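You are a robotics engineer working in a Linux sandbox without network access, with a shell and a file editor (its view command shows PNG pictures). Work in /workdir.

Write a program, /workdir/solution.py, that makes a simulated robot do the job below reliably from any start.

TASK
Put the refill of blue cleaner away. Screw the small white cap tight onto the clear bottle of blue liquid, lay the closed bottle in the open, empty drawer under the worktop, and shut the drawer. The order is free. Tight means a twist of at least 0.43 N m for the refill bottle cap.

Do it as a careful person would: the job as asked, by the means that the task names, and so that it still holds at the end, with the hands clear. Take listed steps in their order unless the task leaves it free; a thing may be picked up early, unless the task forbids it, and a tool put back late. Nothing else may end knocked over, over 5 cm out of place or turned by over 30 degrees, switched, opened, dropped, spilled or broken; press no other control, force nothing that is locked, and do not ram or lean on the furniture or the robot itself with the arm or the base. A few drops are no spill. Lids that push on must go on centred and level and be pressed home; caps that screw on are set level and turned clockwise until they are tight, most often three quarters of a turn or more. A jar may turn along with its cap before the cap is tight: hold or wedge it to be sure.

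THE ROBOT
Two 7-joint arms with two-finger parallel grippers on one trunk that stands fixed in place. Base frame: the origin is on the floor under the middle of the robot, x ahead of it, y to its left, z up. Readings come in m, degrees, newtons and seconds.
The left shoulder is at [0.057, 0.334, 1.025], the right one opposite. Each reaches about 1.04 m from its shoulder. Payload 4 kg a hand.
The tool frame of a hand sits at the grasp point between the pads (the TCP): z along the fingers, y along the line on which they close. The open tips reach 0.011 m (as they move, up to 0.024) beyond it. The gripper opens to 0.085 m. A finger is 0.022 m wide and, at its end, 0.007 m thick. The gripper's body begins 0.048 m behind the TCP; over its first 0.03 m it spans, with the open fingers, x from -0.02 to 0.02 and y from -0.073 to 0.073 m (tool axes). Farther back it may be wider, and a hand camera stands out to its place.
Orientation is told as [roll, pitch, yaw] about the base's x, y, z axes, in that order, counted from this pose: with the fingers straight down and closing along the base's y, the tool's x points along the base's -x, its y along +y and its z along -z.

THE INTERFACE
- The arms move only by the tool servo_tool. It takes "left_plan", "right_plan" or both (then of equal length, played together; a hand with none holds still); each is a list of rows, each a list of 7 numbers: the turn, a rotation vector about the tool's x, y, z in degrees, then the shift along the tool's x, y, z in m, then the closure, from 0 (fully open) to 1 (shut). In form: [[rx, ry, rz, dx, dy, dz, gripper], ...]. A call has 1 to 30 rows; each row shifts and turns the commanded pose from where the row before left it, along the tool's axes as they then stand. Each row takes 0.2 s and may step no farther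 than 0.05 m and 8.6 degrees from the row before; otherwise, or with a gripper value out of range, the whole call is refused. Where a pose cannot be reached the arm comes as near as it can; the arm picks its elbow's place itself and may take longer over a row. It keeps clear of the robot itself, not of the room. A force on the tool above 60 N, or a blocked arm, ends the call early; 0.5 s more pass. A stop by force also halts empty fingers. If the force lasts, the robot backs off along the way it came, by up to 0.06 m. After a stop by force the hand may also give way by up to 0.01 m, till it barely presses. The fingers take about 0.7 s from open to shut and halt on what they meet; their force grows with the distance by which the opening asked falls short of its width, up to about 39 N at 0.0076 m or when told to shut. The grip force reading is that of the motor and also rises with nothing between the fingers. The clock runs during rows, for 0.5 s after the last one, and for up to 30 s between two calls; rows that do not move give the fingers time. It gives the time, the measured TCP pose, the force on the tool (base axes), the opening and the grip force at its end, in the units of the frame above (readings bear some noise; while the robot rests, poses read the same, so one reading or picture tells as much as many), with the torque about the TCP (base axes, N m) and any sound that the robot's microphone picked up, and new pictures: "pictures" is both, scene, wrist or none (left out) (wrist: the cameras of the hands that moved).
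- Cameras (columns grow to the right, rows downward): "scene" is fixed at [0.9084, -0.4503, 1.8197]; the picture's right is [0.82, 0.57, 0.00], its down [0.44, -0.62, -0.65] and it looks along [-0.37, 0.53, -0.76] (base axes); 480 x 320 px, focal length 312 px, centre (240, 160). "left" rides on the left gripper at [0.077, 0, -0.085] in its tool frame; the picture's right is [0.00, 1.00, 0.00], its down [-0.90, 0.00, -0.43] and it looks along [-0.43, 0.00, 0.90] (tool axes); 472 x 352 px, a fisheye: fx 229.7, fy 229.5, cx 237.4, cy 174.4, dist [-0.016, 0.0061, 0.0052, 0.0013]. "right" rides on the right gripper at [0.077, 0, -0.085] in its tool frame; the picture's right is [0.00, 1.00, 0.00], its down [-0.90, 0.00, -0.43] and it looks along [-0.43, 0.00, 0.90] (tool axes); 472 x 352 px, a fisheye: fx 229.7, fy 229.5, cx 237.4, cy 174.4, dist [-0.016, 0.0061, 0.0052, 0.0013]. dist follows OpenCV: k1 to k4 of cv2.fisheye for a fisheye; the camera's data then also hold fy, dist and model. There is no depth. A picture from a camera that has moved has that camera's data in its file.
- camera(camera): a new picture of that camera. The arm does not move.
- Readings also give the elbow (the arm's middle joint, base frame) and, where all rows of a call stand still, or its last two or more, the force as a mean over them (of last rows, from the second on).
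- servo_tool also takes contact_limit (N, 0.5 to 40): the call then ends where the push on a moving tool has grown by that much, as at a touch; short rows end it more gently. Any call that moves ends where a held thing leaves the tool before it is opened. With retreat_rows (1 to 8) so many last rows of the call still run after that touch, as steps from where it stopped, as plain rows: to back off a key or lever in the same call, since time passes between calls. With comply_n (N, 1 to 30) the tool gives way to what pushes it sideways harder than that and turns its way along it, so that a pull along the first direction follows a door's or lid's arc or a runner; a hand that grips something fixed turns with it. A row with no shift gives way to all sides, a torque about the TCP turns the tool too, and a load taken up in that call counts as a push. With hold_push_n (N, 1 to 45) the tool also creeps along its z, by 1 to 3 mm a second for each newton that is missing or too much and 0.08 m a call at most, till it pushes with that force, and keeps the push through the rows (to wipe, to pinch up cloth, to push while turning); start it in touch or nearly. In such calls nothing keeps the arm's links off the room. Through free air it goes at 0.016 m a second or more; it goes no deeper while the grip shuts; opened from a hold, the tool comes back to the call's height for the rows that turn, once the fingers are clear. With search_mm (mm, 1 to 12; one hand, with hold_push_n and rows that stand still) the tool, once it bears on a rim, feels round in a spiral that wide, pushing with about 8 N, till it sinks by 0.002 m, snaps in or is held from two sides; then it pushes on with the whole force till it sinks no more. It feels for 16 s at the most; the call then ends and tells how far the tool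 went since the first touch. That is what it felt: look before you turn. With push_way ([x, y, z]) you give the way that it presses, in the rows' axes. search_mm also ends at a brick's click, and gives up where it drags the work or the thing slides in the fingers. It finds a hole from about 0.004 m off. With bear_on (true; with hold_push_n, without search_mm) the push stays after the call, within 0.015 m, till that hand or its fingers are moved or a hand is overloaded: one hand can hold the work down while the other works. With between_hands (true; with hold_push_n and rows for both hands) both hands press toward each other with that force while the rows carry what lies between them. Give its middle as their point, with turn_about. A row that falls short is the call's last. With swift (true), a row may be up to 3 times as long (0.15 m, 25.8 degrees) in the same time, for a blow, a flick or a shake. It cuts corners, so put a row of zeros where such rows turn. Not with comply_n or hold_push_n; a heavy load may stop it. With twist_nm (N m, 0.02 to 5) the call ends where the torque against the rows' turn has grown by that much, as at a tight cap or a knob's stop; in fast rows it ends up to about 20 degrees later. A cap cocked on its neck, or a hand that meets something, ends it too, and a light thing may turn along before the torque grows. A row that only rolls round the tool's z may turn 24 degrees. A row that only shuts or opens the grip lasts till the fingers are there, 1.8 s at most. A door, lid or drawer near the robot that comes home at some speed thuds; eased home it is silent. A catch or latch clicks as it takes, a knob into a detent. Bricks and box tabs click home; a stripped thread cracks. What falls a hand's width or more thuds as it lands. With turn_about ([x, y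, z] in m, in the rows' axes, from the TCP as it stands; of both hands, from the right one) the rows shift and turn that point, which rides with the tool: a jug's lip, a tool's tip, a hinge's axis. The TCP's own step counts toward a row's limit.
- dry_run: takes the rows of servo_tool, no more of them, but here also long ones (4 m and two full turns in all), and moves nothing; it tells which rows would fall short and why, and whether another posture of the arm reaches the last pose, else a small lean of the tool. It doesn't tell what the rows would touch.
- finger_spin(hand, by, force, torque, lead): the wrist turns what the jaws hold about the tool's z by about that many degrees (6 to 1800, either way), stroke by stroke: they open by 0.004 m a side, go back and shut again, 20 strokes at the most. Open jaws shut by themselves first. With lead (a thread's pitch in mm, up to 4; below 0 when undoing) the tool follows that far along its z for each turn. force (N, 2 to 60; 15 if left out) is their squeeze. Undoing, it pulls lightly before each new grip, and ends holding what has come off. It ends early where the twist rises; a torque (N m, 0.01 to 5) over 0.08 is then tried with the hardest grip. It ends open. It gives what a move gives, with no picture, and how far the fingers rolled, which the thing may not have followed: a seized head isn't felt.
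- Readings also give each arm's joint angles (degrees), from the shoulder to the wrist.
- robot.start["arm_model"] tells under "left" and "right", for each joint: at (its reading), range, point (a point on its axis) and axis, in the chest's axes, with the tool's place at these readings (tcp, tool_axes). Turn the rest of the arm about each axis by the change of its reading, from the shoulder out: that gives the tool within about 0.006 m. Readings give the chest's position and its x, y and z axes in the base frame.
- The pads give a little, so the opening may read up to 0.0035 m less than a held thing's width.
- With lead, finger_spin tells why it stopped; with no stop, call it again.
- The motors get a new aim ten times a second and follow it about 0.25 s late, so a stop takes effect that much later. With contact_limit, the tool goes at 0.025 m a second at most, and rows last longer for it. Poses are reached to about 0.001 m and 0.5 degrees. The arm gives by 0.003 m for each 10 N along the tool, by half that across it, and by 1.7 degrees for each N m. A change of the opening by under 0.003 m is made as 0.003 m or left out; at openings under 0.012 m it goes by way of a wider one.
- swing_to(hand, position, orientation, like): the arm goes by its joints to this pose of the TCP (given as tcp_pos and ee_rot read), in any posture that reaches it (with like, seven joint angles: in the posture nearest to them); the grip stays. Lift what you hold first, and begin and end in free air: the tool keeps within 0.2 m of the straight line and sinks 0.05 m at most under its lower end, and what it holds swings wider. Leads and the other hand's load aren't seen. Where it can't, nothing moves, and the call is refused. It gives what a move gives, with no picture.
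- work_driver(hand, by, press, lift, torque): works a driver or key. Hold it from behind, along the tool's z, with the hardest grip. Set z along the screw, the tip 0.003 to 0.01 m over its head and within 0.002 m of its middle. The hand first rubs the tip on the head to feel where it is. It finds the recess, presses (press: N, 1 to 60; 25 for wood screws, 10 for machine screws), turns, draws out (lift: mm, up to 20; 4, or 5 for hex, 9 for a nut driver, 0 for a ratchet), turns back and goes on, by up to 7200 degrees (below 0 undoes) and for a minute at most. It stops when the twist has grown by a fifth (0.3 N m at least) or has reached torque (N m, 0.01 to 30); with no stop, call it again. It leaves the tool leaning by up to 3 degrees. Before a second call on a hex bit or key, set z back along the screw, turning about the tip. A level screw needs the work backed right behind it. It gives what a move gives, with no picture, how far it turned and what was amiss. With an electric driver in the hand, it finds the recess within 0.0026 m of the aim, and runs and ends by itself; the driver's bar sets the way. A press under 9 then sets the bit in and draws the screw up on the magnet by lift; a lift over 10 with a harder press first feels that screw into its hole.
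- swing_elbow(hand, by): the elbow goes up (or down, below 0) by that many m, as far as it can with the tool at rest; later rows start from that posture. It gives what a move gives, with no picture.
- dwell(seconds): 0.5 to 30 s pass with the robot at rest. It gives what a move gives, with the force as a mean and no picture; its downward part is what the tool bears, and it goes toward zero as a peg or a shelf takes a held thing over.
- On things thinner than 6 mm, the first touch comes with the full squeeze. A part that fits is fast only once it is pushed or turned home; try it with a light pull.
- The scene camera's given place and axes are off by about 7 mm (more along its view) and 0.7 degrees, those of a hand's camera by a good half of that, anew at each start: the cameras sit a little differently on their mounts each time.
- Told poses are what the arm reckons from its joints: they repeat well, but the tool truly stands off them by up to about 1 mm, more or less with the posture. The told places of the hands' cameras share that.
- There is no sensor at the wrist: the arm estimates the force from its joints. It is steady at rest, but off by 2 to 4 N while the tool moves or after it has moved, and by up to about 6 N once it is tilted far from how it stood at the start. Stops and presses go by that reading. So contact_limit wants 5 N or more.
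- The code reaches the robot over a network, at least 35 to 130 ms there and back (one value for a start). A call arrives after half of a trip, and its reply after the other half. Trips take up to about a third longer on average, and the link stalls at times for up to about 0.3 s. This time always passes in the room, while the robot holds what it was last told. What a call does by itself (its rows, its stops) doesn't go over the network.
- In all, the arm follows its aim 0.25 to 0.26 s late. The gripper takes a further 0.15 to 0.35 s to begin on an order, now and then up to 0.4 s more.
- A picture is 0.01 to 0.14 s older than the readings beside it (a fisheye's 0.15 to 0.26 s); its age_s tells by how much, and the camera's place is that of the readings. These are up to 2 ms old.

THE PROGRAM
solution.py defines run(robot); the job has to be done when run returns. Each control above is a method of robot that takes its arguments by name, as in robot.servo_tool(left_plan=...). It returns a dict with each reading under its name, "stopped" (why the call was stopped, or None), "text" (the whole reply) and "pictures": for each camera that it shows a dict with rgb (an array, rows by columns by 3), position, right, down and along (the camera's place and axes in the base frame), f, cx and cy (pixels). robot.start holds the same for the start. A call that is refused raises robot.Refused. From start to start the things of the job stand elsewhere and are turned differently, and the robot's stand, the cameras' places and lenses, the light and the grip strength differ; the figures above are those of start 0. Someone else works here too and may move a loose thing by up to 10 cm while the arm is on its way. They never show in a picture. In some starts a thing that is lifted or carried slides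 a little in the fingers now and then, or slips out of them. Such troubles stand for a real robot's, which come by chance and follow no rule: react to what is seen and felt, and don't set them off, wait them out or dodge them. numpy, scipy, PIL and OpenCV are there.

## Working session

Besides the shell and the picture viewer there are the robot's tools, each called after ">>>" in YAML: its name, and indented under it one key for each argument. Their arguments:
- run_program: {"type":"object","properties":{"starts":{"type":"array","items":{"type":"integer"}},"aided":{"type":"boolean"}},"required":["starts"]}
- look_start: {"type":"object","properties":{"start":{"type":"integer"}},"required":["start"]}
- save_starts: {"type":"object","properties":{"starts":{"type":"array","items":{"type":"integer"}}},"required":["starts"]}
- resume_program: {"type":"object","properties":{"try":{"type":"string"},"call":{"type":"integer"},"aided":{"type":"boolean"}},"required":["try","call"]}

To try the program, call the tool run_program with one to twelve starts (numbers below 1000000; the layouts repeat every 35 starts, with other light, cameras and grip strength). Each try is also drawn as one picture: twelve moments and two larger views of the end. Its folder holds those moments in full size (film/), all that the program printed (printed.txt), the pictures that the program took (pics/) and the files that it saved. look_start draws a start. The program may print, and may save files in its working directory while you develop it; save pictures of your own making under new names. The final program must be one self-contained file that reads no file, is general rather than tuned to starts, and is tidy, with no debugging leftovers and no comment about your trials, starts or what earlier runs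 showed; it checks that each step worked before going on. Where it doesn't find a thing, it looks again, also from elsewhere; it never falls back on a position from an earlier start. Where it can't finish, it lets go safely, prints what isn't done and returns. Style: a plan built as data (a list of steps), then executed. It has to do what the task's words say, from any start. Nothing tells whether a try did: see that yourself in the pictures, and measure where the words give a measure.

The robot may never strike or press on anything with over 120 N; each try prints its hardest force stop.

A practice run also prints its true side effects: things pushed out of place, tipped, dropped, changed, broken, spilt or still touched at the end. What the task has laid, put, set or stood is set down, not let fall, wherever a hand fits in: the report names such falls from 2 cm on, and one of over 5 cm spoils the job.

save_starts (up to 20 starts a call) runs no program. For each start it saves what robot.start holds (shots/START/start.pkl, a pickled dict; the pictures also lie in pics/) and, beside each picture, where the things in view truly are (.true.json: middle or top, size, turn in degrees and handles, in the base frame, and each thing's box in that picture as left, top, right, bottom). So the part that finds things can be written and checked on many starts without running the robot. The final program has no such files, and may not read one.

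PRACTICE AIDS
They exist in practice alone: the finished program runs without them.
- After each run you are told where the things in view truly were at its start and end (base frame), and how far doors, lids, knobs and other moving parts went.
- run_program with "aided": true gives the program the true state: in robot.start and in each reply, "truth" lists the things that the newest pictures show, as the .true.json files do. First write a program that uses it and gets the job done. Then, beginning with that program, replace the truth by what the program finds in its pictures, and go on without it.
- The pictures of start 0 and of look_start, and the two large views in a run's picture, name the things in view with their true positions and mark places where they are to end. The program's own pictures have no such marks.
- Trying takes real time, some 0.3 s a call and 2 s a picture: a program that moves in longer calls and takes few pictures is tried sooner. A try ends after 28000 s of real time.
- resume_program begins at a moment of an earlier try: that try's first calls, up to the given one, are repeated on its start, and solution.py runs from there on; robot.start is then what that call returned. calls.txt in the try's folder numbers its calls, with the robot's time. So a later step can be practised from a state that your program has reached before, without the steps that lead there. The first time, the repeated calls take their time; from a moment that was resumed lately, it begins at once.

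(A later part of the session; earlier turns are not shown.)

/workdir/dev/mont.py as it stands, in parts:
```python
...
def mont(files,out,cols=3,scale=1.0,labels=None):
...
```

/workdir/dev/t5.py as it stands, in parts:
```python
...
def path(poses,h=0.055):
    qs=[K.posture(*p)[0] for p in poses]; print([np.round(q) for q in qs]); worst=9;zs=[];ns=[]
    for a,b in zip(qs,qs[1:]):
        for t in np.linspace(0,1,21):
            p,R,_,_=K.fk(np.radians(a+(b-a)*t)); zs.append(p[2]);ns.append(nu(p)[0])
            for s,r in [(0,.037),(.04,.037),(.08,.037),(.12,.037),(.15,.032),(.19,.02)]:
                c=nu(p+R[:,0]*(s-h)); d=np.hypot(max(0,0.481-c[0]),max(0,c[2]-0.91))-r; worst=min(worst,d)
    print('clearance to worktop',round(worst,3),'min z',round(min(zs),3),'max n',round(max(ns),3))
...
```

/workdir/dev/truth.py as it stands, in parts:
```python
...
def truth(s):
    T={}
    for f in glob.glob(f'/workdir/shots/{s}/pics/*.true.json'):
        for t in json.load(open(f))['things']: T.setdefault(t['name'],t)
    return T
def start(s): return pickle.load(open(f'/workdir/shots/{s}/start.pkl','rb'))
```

View /workdir/dev/m1.png

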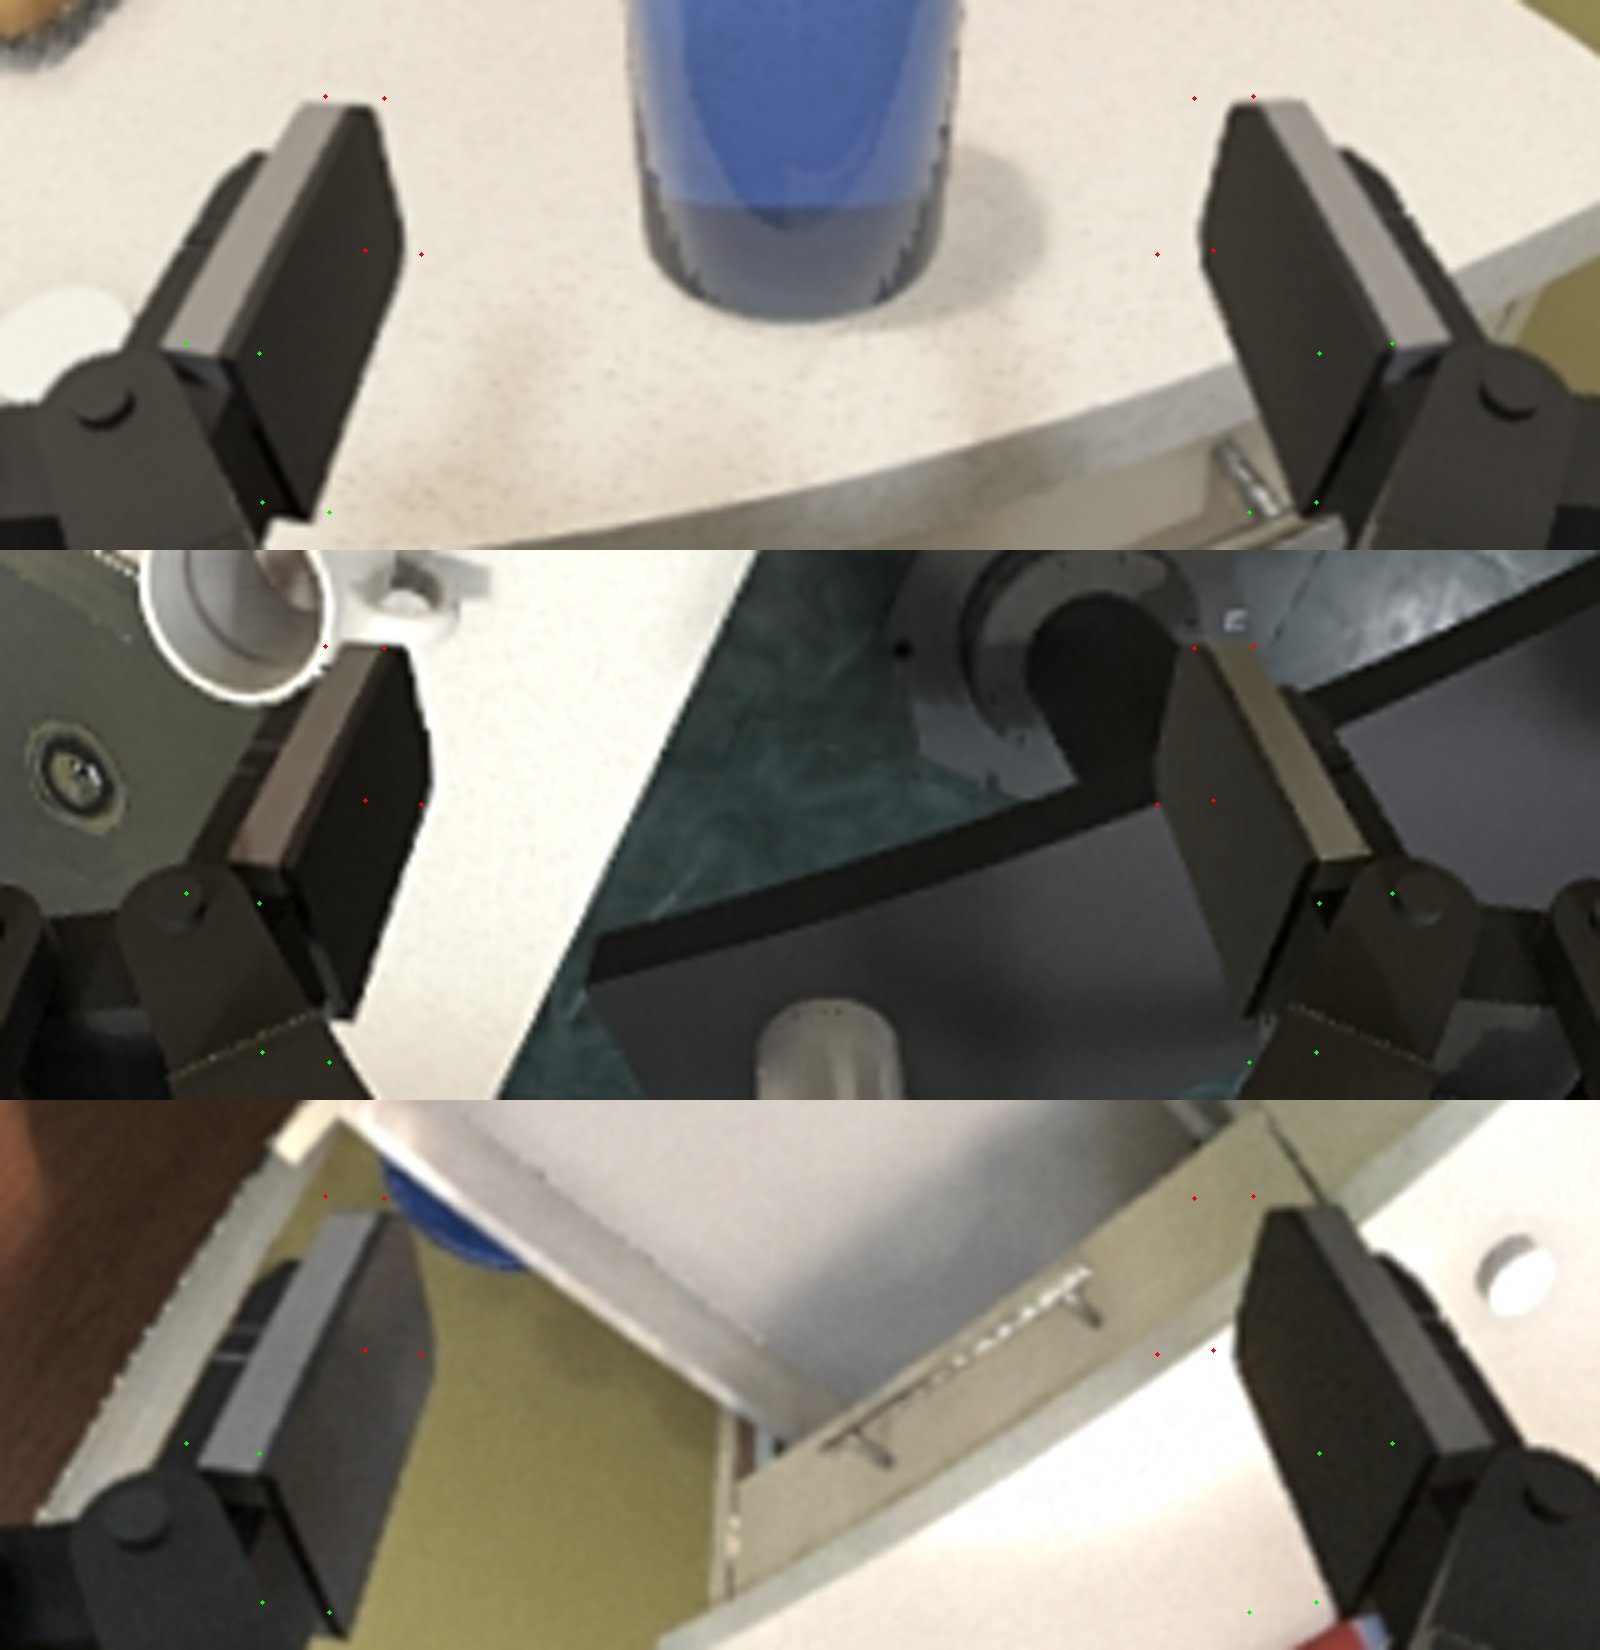

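```bash
cd /workdir; ls; ls dev runs shots | head -100; cat dev/base.py; cat dev/cam.py; cat dev/truth.py
```

```text
dev
pics
runs
shots
solution.py
start0
dev:
base.py
cam.py
e1.py
e2.py
e3.py
e4.py
e5.py
e6.py
e7.py
m1.png
m2.png
mont.py
pics.py
st.py
t1.py
t2.py
t3.py
t4.py
t5.py
t6.py
truth.py

runs:
002_start1
003_start1
004_start1
005_start1
006_start1
007_start1
008_start1
009_start1
010_start1

shots:
0
1
10
11
12
13
14
15
16
17
18
19
2
3
4
5
6
7
8
9
import numpy as np, pickle
from scipy.spatial.transform import Rotation as Rot
R0=np.diag([-1.,1.,-1.])
UP=np.array([0,0,1.])
def rot_of(rpy): return Rot.from_euler('xyz',rpy,degrees=True).as_matrix()@R0
def rpy_of(R):
    import warnings
    with warnings.catch_warnings():
        warnings.simplefilter('ignore')
        return Rot.from_matrix(R@R0.T).as_euler('xyz',degrees=True).tolist()
def hd(a): return np.array([np.cos(np.radians(a)),np.sin(np.radians(a)),0])
def tool(az,dip):
    z=hd(az)*np.cos(np.radians(dip))-UP*np.sin(np.radians(dip))
    x=hd(az)*np.sin(np.radians(dip))+UP*np.cos(np.radians(dip))
    return np.column_stack([x,np.cross(z,x),z])
class B:
    def __init__(s,robot):
        s.r=robot; s.last=robot.start; s.g={h:(0. if robot.start[h+'_width']>0.083 else 1.) for h in('left','right')}; s.log=[]
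    def pose(s,h): return np.array(s.last[h+'_tcp_pos']),rot_of(s.last[h+'_ee_rot'])
    def call(s,name,**k):
        r=getattr(s.r,name)(**k)
        if 'left_tcp_pos' in r: s.last=r
        s.log.append((name,k,r)); return r
    def rows(s,h,p1,R1=None,step=0.04,turn=8.,g=None,frm=None):
        p0,Ra=frm or s.pose(h)
        if R1 is None: R1=Ra
        if g is not None: s.g[h]=g
        rv=Rot.from_matrix(Ra.T@R1).as_rotvec()
        n=max(1,int(np.ceil(max(np.linalg.norm(np.array(p1)-p0)/step,np.degrees(np.linalg.norm(rv))/turn))))
        out=[]
        for i in range(n):
            R=Ra@Rot.from_rotvec(rv*i/n).as_matrix()
            out.append([*np.degrees(rv/n).tolist(),*(R.T@(np.array(p1)-p0)/n).tolist(),s.g[h]])
        return out
    def move(s,h,p1,R1=None,step=0.04,turn=8.,g=None,**k):
        rows=s.rows(h,p1,R1,step,turn,g)
        for i in range(0,len(rows),30):
            r=s.call('servo_tool',**{h+'_plan':rows[i:i+30]},**k)
            if r['stopped']: break
        s.report(h,p1,R1); return r
    def report(s,h,p1=None,R1=None):
        r=s.last; p,R=s.pose(h)
        print(h,'t',r['time_s'],'p',p,'err',None if p1 is None else np.round((p-p1)*1000,1),None if R1 is None else np.round(np.degrees(Rot.from_matrix(R1.T@R).as_rotvec()),1),'F',r[h+'_ft_force'],'T',r[h+'_torque'],'w',r[h+'_width'],r[h+'_finger_force'],'q',r[h+'_joint angles'],'el',r[h+'_elbow'],'stop',r['stopped'])
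    def swing(s,h,p,R,like=None):
        k=dict(hand=h,position=list(map(float,p)),orientation=rpy_of(R))
        if like is not None:k['like']=list(map(float,like))
        r=s.call('swing_to',**k); s.report(h,p,R); return r
    def grip(s,h,g):
        s.g[h]=g
        r=s.call('servo_tool',**{h+'_plan':[[0,0,0,0,0,0,g]]}); s.report(h); return r
    def cam(s,c):
        r=s.call('camera',camera=c); return r['pictures'][c]
    def save(s): pickle.dump(s.log,open('log.pkl','wb'))
class Kin:
    def __init__(s,start,h):
        m=start['arm_model'][h]; s.h=h
        c=np.array(start['chest position']); A=np.array(start['chest axes']).T
        s.q0=np.radians(m['at']); s.lim=np.radians(m['range'])
        s.pt=np.array(m['point'])@A.T+c; ax=np.array(m['axis'])@A.T; s.ax=ax/np.linalg.norm(ax,axis=1)[:,None]
        s.tcp=A@np.array(m['tcp'])+c; s.R=Rot.from_matrix(A@np.array(m['tool_axes']).T).as_matrix()
        s.sh=np.array([s.pt[0][0],s.pt[0][1],s.pt[1][2]])
    def fk(s,q):
        R=np.eye(3);t=np.zeros(3);P=[];A=[]
        for i in range(7):
            p=R@s.pt[i]+t;a=R@s.ax[i];P.append(p);A.append(a)
            D=Rot.from_rotvec(a*(q[i]-s.q0[i])).as_matrix()
            R=D@R;t=D@(t-p)+p
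        return R@s.tcp+t,R@s.R,np.array(P),np.array(A)
    def ik(s,p,R,q,fix3=True):
        q=np.array(q,float)
        for it in range(100):
            pp,RR,P,A=s.fk(q)
            e=np.r_[p-pp,0.3*Rot.from_matrix(R@RR.T).as_rotvec()]
            if np.linalg.norm(e)<2e-4: return q,True
            J=np.vstack([np.cross(A,pp-P).T,0.3*A.T])
            if fix3: J[:,2]=0
            dq=J.T@np.linalg.solve(J@J.T+1e-4*np.eye(6),e)
            q=np.clip(q+dq*min(1,0.3/np.abs(dq).max()),s.lim[:,0],s.lim[:,1])
        return q,False
    def posture(s,p,R):
        p=np.array(p); w=p-0.3095*R[:,2]-s.sh
        az=np.arctan2(w[1],w[0]); sg=s.ax[0][2]
        d=np.linalg.norm(w); a,b=0.4208,0.3143
        q4=np.arccos(np.clip((d*d-a*a-b*b)/(2*a*b),-1,0.99)); q2=np.arctan2(np.hypot(w[0],w[1]),w[2])-np.arctan2(b*np.sin(q4),a+b*np.cos(q4))
        o=hd(np.degrees(az))
        q6=np.arctan2(R[:,2]@o,R[2,2])%(2*np.pi)-q2-q4
        side=np.cross(UP,o)
        q7=sg*np.arctan2(R[:,0]@side,R[:,0]@np.cross(R[:,2],side))
        q,ok=s.ik(p,R,[sg*az,q2,0,q4,0,q6,q7])
        return np.degrees(q),ok
def cn(n,u,z): return np.array([(n+u)/2**.5,(n-u)/2**.5,z])
def go(b,K,h,p,R):
    q,ok=K[h].posture(p,R); print('posture',np.round(q),ok)
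    return b.swing(h,p,R,q)
def tr(r,name):
    for t in r.get('truth',[]):
        if t['name']==name: return t
def show(b,tag=''):
    r=b.r.camera(camera='scene') if tag.startswith('!') else b.log[-1][2]
    print(tag,[ (t['name'],t['centre'],t['size'],t['yaw'],t['tilt']) for t in r.get('truth',[]) if 'refill' in t['name']])
def extra(r): print('  EXTRA',{k:v for k,v in r.items() if k not in('text','truth','pictures') and not k.startswith(('left_','right_','chest'))})
import numpy as np,json,cv2
class View:
    def __init__(s,d):
        s.rgb=d['rgb'];s.pos=np.array(d['position'],float);s.R=np.column_stack([d['right'],d['down'],d['along']])
        s.f=np.array([d['f'],d.get('fy',d['f'])]);s.c=np.array([d['cx'],d['cy']]);s.k=np.array(d['dist']) if d.get('model')=='fisheye' else None
    def proj(s,P):
        q=(np.asarray(P,float)-s.pos)@s.R
        if s.k is None: return q[...,:2]/np.maximum(q[...,2:],1e-6)*s.f+s.c
        r=np.maximum(np.hypot(q[...,0],q[...,1]),1e-9);t=np.arctan2(r,q[...,2])
        td=t*np.polyval(np.r_[s.k[::-1],1],t*t)
        return q[...,:2]*(td/r)[...,None]*s.f+s.c
    def ray(s,uv):
        m=(np.asarray(uv,float)-s.c)/s.f
        if s.k is None: q=np.concatenate([m,np.ones_like(m[...,:1])],-1)
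        else:
            td=np.maximum(np.hypot(m[...,0],m[...,1]),1e-9);t=td.copy()
            for _ in range(8): t=td/np.polyval(np.r_[s.k[::-1],1],t*t)
            q=np.concatenate([m*(np.sin(t)/td)[...,None],np.cos(t)[...,None]],-1)
        q=q@s.R.T;return q/np.linalg.norm(q,axis=-1,keepdims=True)
    def hit(s,uv,z):
        d=s.ray(uv);return s.pos+d*((z-s.pos[2])/d[...,2])[...,None]
    def sample(s,P,img=None):
        uv=s.proj(P).astype(np.float32);return cv2.remap(s.rgb if img is None else img,uv[...,0],uv[...,1],cv2.INTER_CUBIC)
def load(f):
    d=json.load(open(f.replace('.png','.json')));d['rgb']=cv2.imread(f)[...,::-1].copy();return View(d)
def CN(n,u,z):
    n,u,z=np.broadcast_arrays(n,u,z);return np.stack([(n+u)/2**.5,(n-u)/2**.5,z],-1)
import json,pickle,glob,numpy as np
def truth(s):
    T={}
    for f in glob.glob(f'/workdir/shots/{s}/pics/*.true.json'):
        for t in json.load(open(f))['things']: T.setdefault(t['name'],t)
    return T
def start(s): return pickle.load(open(f'/workdir/shots/{s}/start.pkl','rb'))
```

```bash
cd /workdir; cat dev/st.py; for i in 5 6 7; do echo "#### e$i"; cat dev/e$i.py; done; cat dev/t6.py; cat dev/pics.py dev/mont.py
```

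```text
ST=b'\x80\x04\x95[\x07\x00\x00\x00\x00\x00\x00}\x94(\x8c\tarm_model\x94}\x94(\x8c\x04left\x94}\x94(\x8c\x02at\x94]\x94(G@6Y\x99\x99\x99\x99\x9aG@\x19z\xe1G\xae\x14{G\xc0)\xd1\xeb\x85\x1e\xb8RG@QK\x85\x1e\xb8Q\xecG?\xf7\xae\x14z\xe1G\xaeG@Z&fffffG@b%\xc2\x8f\\(\xf6e\x8c\x05range\x94]\x94(]\x94(G\xc0e\xe0\x00\x00\x00\x00\x00G@e\xe0\x00\x00\x00\x00\x00e]\x94(G\xc0_\x80\x00\x00\x00\x00\x00G@_\x80\x00\x00\x00\x00\x00e]\x94(G\xc0e\xe0\x00\x00\x00\x00\x00G@e\xe0\x00\x00\x00\x00\x00e]\x94(G@\x00\x00\x00\x00\x00\x00\x00G@b \x00\x00\x00\x00\x00e]\x94(G\xc0e\xe0\x00\x00\x00\x00\x00G@e\xe0\x00\x00\x00\x00\x00e]\x94(G\xc0]@\x00\x00\x00\x00\x00G@]@\x00\x00\x00\x00\x00e]\x94(G\xc0e\xe0\x00\x00\x00\x00\x00G@e\xe0\x00\x00\x00\x00\x00ee\x8c\x05point\x94]\x94(]\x94(G?\xae\xb8Q\xeb\x85\x1e\xb8G?\xd5\x1e\xb8Q\xeb\x85\x1fG\xbf\xc0oiDg8\x1de]\x94(G?\xaf\xbev\xc8\xb49XG?\xd5p\xa3\xd7\n=qG\x00\x00\x00\x00\x00\x00\x00\x00e]\x94(G?\xb6\n\xa6L/\x83{G?\xd5?|\xed\x91hsG?\xca\xc3\xc9\xee\xcb\xfb\x16e]\x94(G?\xba\x9f\xbev\xc8\xb49G?\xd4Xy=\xd9\x7fcG?\xda\xc5m\\\xfa\xac\xdae]\x94(G?\xd1\x04\x81o\x00h\xdcG?\xc9G\xae\x14z\xe1HG?\xde$\xdd/\x1a\x9f\xbee]\x94(G?\xd6ffffffG?\xc1\xc7y\xa6\xb5\x0b\x0fG?\xdf\xdaQ\x19\xce\x07_e]\x94(G?\xd6d\xc2\xf87\xb4\xa2G?\xc1\xc42\xcaW\xa7\x87G?\xd5#\xa2\x9cw\x9akee\x8c\x04axis\x94]\x94(]\x94(G\x00\x00\x00\x00\x00\x00\x00\x00G\x00\x00\x00\x00\x00\x00\x00\x00G\xbf\xf0\x00\x00\x00\x00\x00\x00e]\x94(G?\xd8V\xd5\xcf\xaa\xcd\x9fG?\xed\x98\xc7\xe2\x82@\xb8G\x00\x00\x00\x00\x00\x00\x00\x00e]\x94(G?\xbaC\xfe\\\x91\xd1NG\xbf\xa5\x9b=\x07\xc8K^G?\xef\xcd5\xa8Xy>e]\x94(G?\xe2n\x97\x8dO\xdf;G?\xea$\xdd/\x1a\x9f\xbeG\xbf\x99e+\xd3\xc3a\x13e]\x94(G?\xe9l\x8bC\x95\x81\x06G\xbf\xe1\xae\x14z\xe1G\xaeG?\xd0"h\t\xd4\x95\x18e]\x94(G?\xe2D\xd0\x13\xa9*0G?\xeaE\xa1\xca\xc0\x83\x12G?*6\xe2\xeb\x1cC-e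]\x94(G?*6\xe2\xeb\x1cC-G?\x1a6\xe2\xeb\x1cC-G\xbf\xf0\x00\x00\x00\x00\x00\x00ee\x8c\x06slides\x94]\x94(\x89\x89\x89\x89\x89\x89\x89e\x8c\x03tcp\x94]\x94(G?\xd6d\xc2\xf87\xb4\xa2G?\xc1\xc42\xcaW\xa7\x87G?\xc8\x16\xf0\x06\x8d\xb8\xbbe\x8c\ttool_axes\x94]\x94(]\x94(G\xbf\xf0\x00\x00\x00\x00\x00\x00G\xbf*6\xe2\xeb\x1cC-G\xbf*6\xe2\xeb\x1cC-e]\x94(G\xbf*6\xe2\xeb\x1cC-G?\xf0\x00\x00\x00\x00\x00\x00G?\x1a6\xe2\xeb\x1cC-e]\x94(G?*6\xe2\xeb\x1cC-G?\x1a6\xe2\xeb\x1cC-G\xbf\xf0\x00\x00\x00\x00\x00\x00eeu\x8c\x05right\x94}\x94(h\x05]\x94(G@@!G\xae\x14z\xe1G@\x17\n=p\xa3\xd7\nG\xbf\xf0Q\xeb\x85\x1e\xb8RG@Qn\x14z\xe1G\xaeG?\xc1\xeb\x85\x1e\xb8Q\xecG@Z \x00\x00\x00\x00\x00G@bXQ\xeb\x85\x1e\xb8eh\x07]\x94(]\x94(G\xc0e\xe0\x00\x00\x00\x00\x00G@e\xe0\x00\x00\x00\x00\x00e]\x94(G\xc0_\x80\x00\x00\x00\x00\x00G@_\x80\x00\x00\x00\x00\x00e]\x94(G\xc0e\xe0\x00\x00\x00\x00\x00G@e\xe0\x00\x00\x00\x00\x00e]\x94(G@\x00\x00\x00\x00\x00\x00\x00G@b \x00\x00\x00\x00\x00e]\x94(G\xc0e\xe0\x00\x00\x00\x00\x00G@e\xe0\x00\x00\x00\x00\x00e]\x94(G\xc0]@\x00\x00\x00\x00\x00G@]@\x00\x00\x00\x00\x00e]\x94(G\xc0e\xe0\x00\x00\x00\x00\x00G@e\xe0\x00\x00\x00\x00\x00eeh\x10]\x94(]\x94(G?\xae\xb8Q\xeb\x85\x1e\xb8G\xbf\xd5\x1e\xb8Q\xeb\x85\x1fG\xbf\xc0oiDg8\x1de]\x94(G?\xb0\x1a6\xe2\xeb\x1cCG\xbf\xd5hr\xb0 \xc4\x9cG\x00\x00\x00\x00\x00\x00\x00\x00e]\x94(G?\xb5\x87\x93\xdd\x97\xf6+G\xbf\xd5\tk\xb9\x8c~(G?\xca\xcaW\xa7\x86\xc2\'e]\x94(G?\xb97K\xc6\xa7\xef\x9eG\xbf\xd3\xf9rGE8\xefG?\xda\xcaW\xa7\x86\xc2\'e]\x94(G?\xd0\xe0u\xf6\xfd!\xffG\xbf\xc9\x19\xce\x07_o\xd2G?\xde#9\xc0\xeb\xed\xfae]\x94(G?\xd6\\\x91\xd1N;\xcdG\xbf\xc1\xe4\xf7e\xfd\x8a\xdbG?\xdf\xd7\n=p\xa3\xd7e]\x94(G?\xd6\\\x91\xd1N;\xcdG\xbf\xc1\xe1\xb0\x89\xa0\'RG?\xd5\x1e\xb8Q\xeb\x85\x1feeh\x19]\x94(]\x94(G\x00\x00\x00\x00\x00\x00\x00\x00G\x00\x00\x00\x00\x00\x00\x00\x00G?\xf0\x00\x00\x00\x00\x00\x00e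]\x94(G\xbf\xe1\x14\x12\x05\xbc\x01\xa3G?\xeb\x0f\xf9rGE9G\x00\x00\x00\x00\x00\x00\x00\x00e]\x94(G\xbf\xb5\xb5s\xea\xb3g\xa1G\xbf\xabdZ\x1c\xac\x081G\xbf\xef\xd7\n=p\xa3\xd7e]\x94(G\xbf\xe1\x8e\xf3Mj\x16\x1eG?\xea\xc0\x83\x12n\x97\x8dG?]}\xbfH\x7f\xcb\x92e]\x94(G\xbf\xe9\xe7l\x8bC\x95\x81G\xbf\xe0\xfcPH\x16\xf0\x07G\xbf\xd0\r\x1bqu\x8e"e]\x94(G\xbf\xe1\x8a\xda\xb9\xf5Y\xb4G?\xea\xc3\xc9\xee\xcb\xfb\x16G\xbfC\xa9*0U2ae]\x94(G\xbfF\xf0\x06\x8d\xb8\xba\xc7G?3\xa9*0U2aG?\xf0\x00\x00\x00\x00\x00\x00eeh"]\x94(\x89\x89\x89\x89\x89\x89\x89eh$]\x94(G?\xd6^5?|\xed\x91G\xbf\xc1\xe1\xb0\x89\xa0\'RG?\xc8\x10bM\xd2\xf1\xaaeh&]\x94(]\x94(G\xbf\xf0\x00\x00\x00\x00\x00\x00G\xbf\x1a6\xe2\xeb\x1cC-G\xbfF\xf0\x06\x8d\xb8\xba\xc7e]\x94(G\xbf\x1a6\xe2\xeb\x1cC-G?\xf0\x00\x00\x00\x00\x00\x00G\xbf3\xa9*0U2ae]\x94(G?F\xf0\x06\x8d\xb8\xba\xc7G\xbf3\xa9*0U2aG\xbf\xf0\x00\x00\x00\x00\x00\x00eeuu\x8c\x0echest position\x94]\x94(G?*6\xe2\xeb\x1cC-G?\x1a6\xe2\xeb\x1cC-G?\xf0e\xfd\x8a\xda\xb9\xf5e\x8c\nchest axes\x94]\x94(]\x94(G?\xf0\x00\x00\x00\x00\x00\x00G\xbf*6\xe2\xeb\x1cC-G\x00\x00\x00\x00\x00\x00\x00\x00e]\x94(G?*6\xe2\xeb\x1cC-G?\xf0\x00\x00\x00\x00\x00\x00G\x00\x00\x00\x00\x00\x00\x00\x00e]\x94(G\x00\x00\x00\x00\x00\x00\x00\x00G\x00\x00\x00\x00\x00\x00\x00\x00G?\xf0\x00\x00\x00\x00\x00\x00eeu.'
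#### e5
def run(robot):
    b=B(robot); b.last=robot.dwell(seconds=0.5); b.g={'left':1.,'right':1.}
    p0,R=b.pose('left'); p0=p0+[0.0005,0,-0.003]
    def rep(tag,r):
        s=r
        c,bo=tr(s,'refill bottle cap'),tr(s,'refill bottle')
        print(tag,'tcp',np.round((np.array(r['left_tcp_pos'])-p0)*1000,1),'F',r['left_ft_force'],'cap',c['centre'],c['tilt'],'bot',bo['centre'],bo['tilt'],(r['stopped'] or '')[:150],'t',r['time_s'])
    try:
        for ax,off in [(0,.002),(1,.002),(0,-.002),(0,.003),(1,.003),(0,-.003),(1,-.003),(0,.005),(1,.005),(1,-0.007)]:
            p=p0+R[:,ax]*off
            b.call('servo_tool',left_plan=b.rows('left',p,R,step=0.01))
            r=b.call('servo_tool',left_plan=b.rows('left',p-[0,0,0.02],R,step=0.002),contact_limit=6); rep(f'{ax} {off} touch',r)
            if r['left_tcp_pos'][2]>1.120:
                r=b.call('servo_tool',left_plan=[[0,0,0,0,0,0,1]]*3,hold_push_n=8,search_mm=7); rep('   search',r); print([(k,v) for k,v in r.items() if not k.startswith(('left','right','chest','truth','text','pic','stopped','time'))])
            q,_=b.pose('left')
            b.call('servo_tool',left_plan=b.rows('left',[q[0],q[1],p0[2]+0.003],R,step=0.004))
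    finally:
        b.save()
#### e6
def run(robot):
    b=B(robot); b.last=robot.dwell(seconds=0.5); b.g={'left':0.2,'right':1.}
    st=pickle.loads(ST); K={h:Kin(st,h) for h in('left','right')}
    try:
        p,R=b.pose('left')
        b.move('left',p+[0,0,0.05],R,g=0.)
        b.move('left',[0.40,0.40,1.2],R)
        p,R=b.pose('right'); R=tool(48,0)
        b.grip('right',0.); b.cam('right');show(b)
        b.move('right',p+[0,0,0.02],R,step=0.01); b.cam('right');show(b)
        b.move('right',[p[0],p[1],0.985],R,step=0.01); b.cam('right');show(b)
        b.grip('right',1.); show(b)
        b.move('right',[p[0],p[1],1.02],R,step=0.01);b.cam('right'); show(b)
        b.move('right',cn(0.50,0.50,1.04),tool(25,0),step=0.02); show(b)
        go(b,K,'right',cn(0.32,0.555,0.98),tool(45,90)); b.cam('right'); show(b); b.cam('scene')
        b.move('right',cn(0.31,0.555,0.69),tool(45,90),step=0.02); b.cam('right');show(b)
        r=b.move('right',cn(0.31,0.555,0.64),tool(45,90),step=0.003,contact_limit=6); b.cam('right');show(b); b.cam('scene')
        b.grip('right',0.);b.cam('right');show(b)
        b.move('right',cn(0.31,0.555,0.90),tool(45,90),step=0.02); b.cam('right');show(b)
        go(b,K,'right',cn(0.03,0.555,0.86),tool(45,40)); b.grip('right',1.); b.cam('right');show(b)
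        b.move('right',cn(0.03,0.555,0.695),tool(45,40),step=0.02); b.cam('right');b.cam('scene')
        r=b.move('right',cn(0.13,0.555,0.695),tool(45,40),step=0.005,contact_limit=5); b.cam('right');print(tr(b.log[-1][2],'second sink unit drawer'))
        r=b.move('right',cn(0.42,0.555,0.695),tool(45,25),step=0.012); b.cam('right');print(tr(b.log[-1][2],'second sink unit drawer'));show(b)
        r=b.move('right',cn(0.53,0.555,0.695),tool(45,25),step=0.004,contact_limit=15);extra(r); b.cam('right');print(tr(b.log[-1][2],'second sink unit drawer'));b.cam('scene');show(b)
        b.move('right',cn(0.3,0.555,0.8),tool(45,25),step=0.02); b.cam('right')
    finally:
        b.save()
#### e7
def run(robot):
    b=B(robot); b.last=robot.dwell(seconds=0.5); b.g={'left':0.2,'right':1.}
    st=pickle.loads(ST); K={h:Kin(st,h) for h in('left','right')}
    b.report=lambda *a:None
    def rel(tag):
        r=b.r.camera(camera='right'); t=tr(r,'refill bottle'); p,R=b.pose('right')
        print(tag,'rel',np.round(R.T@(np.array(t['centre'])-p)*1000),'tilt',t['tilt'],'w',b.last['right_width'],b.last['right_finger_force'],'F',b.last['right_ft_force'],'T',b.last['right_torque'],'t',b.last['time_s']); return np.array(t['centre'])
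    try:
        p,R=b.pose('left')
        b.move('left',p+[0,0,0.05],R,g=0.)
        b.move('left',[0.40,0.40,1.2],R)
        R=tool(48,0)
        for h,d in [(0.055,0.003),(0.07,0.003),(0.07,0.009),(0.085,0.003),(0.105,0.003)]:
            print('----',h,d)
            b.grip('right',0.); c=rel('open')
            g=np.array([c[0],c[1],0.91+h])+d*hd(48)
            b.move('right',g,R,step=0.01); rel('down')
            b.grip('right',1.); rel('grip')
            b.move('right',g+[0,0,0.035],R,step=0.01);rel('lift')
            b.move('right',cn(0.45,0.5,1.03),tool(25,0),step=0.02);rel('moved')
            b.move('right',cn(0.36,0.555,1.0),tool(18,20),step=0.02,turn=4);rel('20')
            go(b,K,'right',cn(0.28,0.555,0.92),tool(14,70)); rel('70')
            b.move('right',cn(0.28,0.555,0.88),tool(45,90),step=0.02,turn=4);rel('90')
            b.last=robot.dwell(seconds=5); rel('5s')
            b.move('right',cn(0.28,0.555,0.92),tool(14,70),step=0.02,turn=4)
            go(b,K,'right',cn(0.36,0.555,1.0),tool(18,20)); rel('back')
            b.move('right',cn(0.42,0.5,1.05),tool(23,0),step=0.02,turn=4)
            b.move('right',cn(0.57,0.25,g[2]+0.035),R,step=0.02)
            b.move('right',cn(0.57,0.25,g[2]-0.01),R,step=0.003,contact_limit=6); rel('set')
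            if b.pose('right')[0][2]>g[2]+0.015 or b.pose('right')[0][1]<0.2: return
    finally:
        b.save()
import sys;sys.path.insert(0,'dev')
from cam import *;from mont import mont
def toolview(f):
    v=load(f); v.pos=np.array([0.0768,0,-0.0843]); a=np.arcsin(0.431); v.R=np.column_stack([[0,1,0],[-np.cos(a),0,-np.sin(a)],[-np.sin(a),0,np.cos(a)]]); return v
ims=[]
for f in ['runs/003_start1/pics/003_right.png','runs/002_start1/pics/010_left.png','shots/0/pics/000_right.png','shots/13/pics/000_right.png']:
    v=toolview(f); S=5
    im=cv2.resize(v.rgb[190:300,80:400,::-1],None,fx=S,fy=S,interpolation=cv2.INTER_CUBIC)
    for sg in(-1,1):
        for x in(-.011,.011):
            for y in(.0425,.0495):
                for z in(.011,-.0265):
                    u=(v.proj([x,sg*y,z])-[80,190]+0.5)*S-0.5; cv2.circle(im,tuple(np.round(u).astype(int)),2,(0,0,255) if z>0 else (0,255,0),-1)
    ims.append(im)
mont(ims[:3],'dev/m1.png',1)
import sys,glob;sys.path.insert(0,'/workdir/dev')
from mont import mont
d=sys.argv[1]; pat=sys.argv[2] if len(sys.argv)>2 else ''
a=int(sys.argv[3]) if len(sys.argv)>3 else 0; z=int(sys.argv[4]) if len(sys.argv)>4 else 99
cols=int(sys.argv[5]) if len(sys.argv)>5 else 3; sc=float(sys.argv[6]) if len(sys.argv)>6 else 1
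d=glob.glob('/workdir/runs/'+d+'*')[0]
fs=[f for f in sorted(glob.glob(d+'/pics/*.png')) if pat in f.split('/')[-1] and '000_' not in f][a:z]
print(len(fs))
mont(fs,'/workdir/dev/m1.png',cols,sc,[f.split('/')[-1][:-4] for f in fs])
import sys,cv2,numpy as np
def mont(files,out,cols=3,scale=1.0,labels=None):
    ims=[]
    for i,f in enumerate(files):
        im=cv2.imread(f) if isinstance(f,str) else f
        im=cv2.resize(im,None,fx=scale,fy=scale,interpolation=cv2.INTER_CUBIC if scale>1 else cv2.INTER_AREA)
        if labels: cv2.putText(im,str(labels[i]),(4,16),0,0.55,(0,255,255),2)
        ims.append(im)
    h=max(i.shape[0] for i in ims);w=max(i.shape[1] for i in ims)
    rows=(len(ims)+cols-1)//cols
    M=np.zeros((rows*h,cols*w,3),np.uint8)
    for i,im in enumerate(ims):
        r,c=divmod(i,cols);M[r*h:r*h+im.shape[0],c*w:c*w+im.shape[1]]=im
    cv2.imwrite(out,M)
```

```bash
cd /workdir; python -c "
import sys;sys.path.insert(0,'dev')
from mont import mont
mont([f'shots/{s}/pics/000_{c}.png' for s in (0,3,7) for c in ('scene','left','right')],'dev/m1.png',3,1.0)
"; cat dev/e3.py dev/e4.py; python - <<'E'
import sys;sys.path.insert(0,'/workdir/dev')
from truth import *
import numpy as np
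for s in range(20):
    T=truth(s);st=start(s)
    f=lambda n:(lambda c:'(%.3f %.3f)'%((c[0]+c[1])/2**.5,(c[0]-c[1])/2**.5))(T[n]['centre']) if n in T else '-'
    print(s,'bot',f('refill bottle'),'cap',f('refill bottle cap'),'dr',f('second sink unit drawer inside'),'L',st['left_tcp_pos'],'R',st['right_tcp_pos'])
print(list(T))
E
```

```text
def run(robot):
    b=B(robot); b.last=robot.dwell(seconds=0.5); b.g={'left':1.,'right':1.}
    try:
        p,R=b.pose('left')
        r=b.move('left',p-[0,0,0.03],R,step=0.002,contact_limit=6); extra(r); show(b)
        r=b.call('servo_tool',left_plan=[[0,0,0,0,0,0,1]]*5,hold_push_n=8); b.report('left');b.report('right');extra(r); show(b)
        for i in range(4):
            r=b.call('finger_spin',hand='left',by=120,force=20,torque=0.55,lead=3); b.report('left');b.report('right');extra(r); show(b,'!')
        print(r['text'])
        b.cam('left')
    finally:
        b.save()
def run(robot):
    b=B(robot); b.last=robot.dwell(seconds=0.5); b.g={'left':0.2,'right':1.}
    def rep(r):
        s=b.r.camera(camera='scene') if not r.get('truth') else r
        c,bo=tr(s,'refill bottle cap'),tr(s,'refill bottle')
        print('yaw',r['left_ee_rot'][2],r['left_joint angles'][6],'z',r['left_tcp_pos'][2],'TL',r['left_torque'][2],'TR',r['right_torque'][2],'w',r['left_width'],r['left_finger_force'],'cap',c['yaw'],c['centre'][2],'bot',bo['yaw'],r['stopped'],[(k,r[k]) for k in r if 'sound' in k or 'heard' in k or 'mean' in k and 'left' in k])
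    try:
        p,R=b.pose('left')
        b.call('servo_tool',left_plan=[[0,0,-20,0,0,-0.0004,0.2]]*8)
        r=b.grip('left',1.); rep(r)
        r=b.call('servo_tool',left_plan=[[0,0,5,0,0,0,1]]*18); rep(r)
        for i in range(28):
            r=b.call('servo_tool',left_plan=[[0,0,3,0,0,0,1],[0,0,0,0,0,0,1],[0,0,0,0,0,0,1]]); rep(r)
    finally:
        b.save()Traceback (most recent call last):
  File "<stdin>", line 7, in <module>
  File "<stdin>", line 6, in <lambda>
KeyError: 'centre'
```

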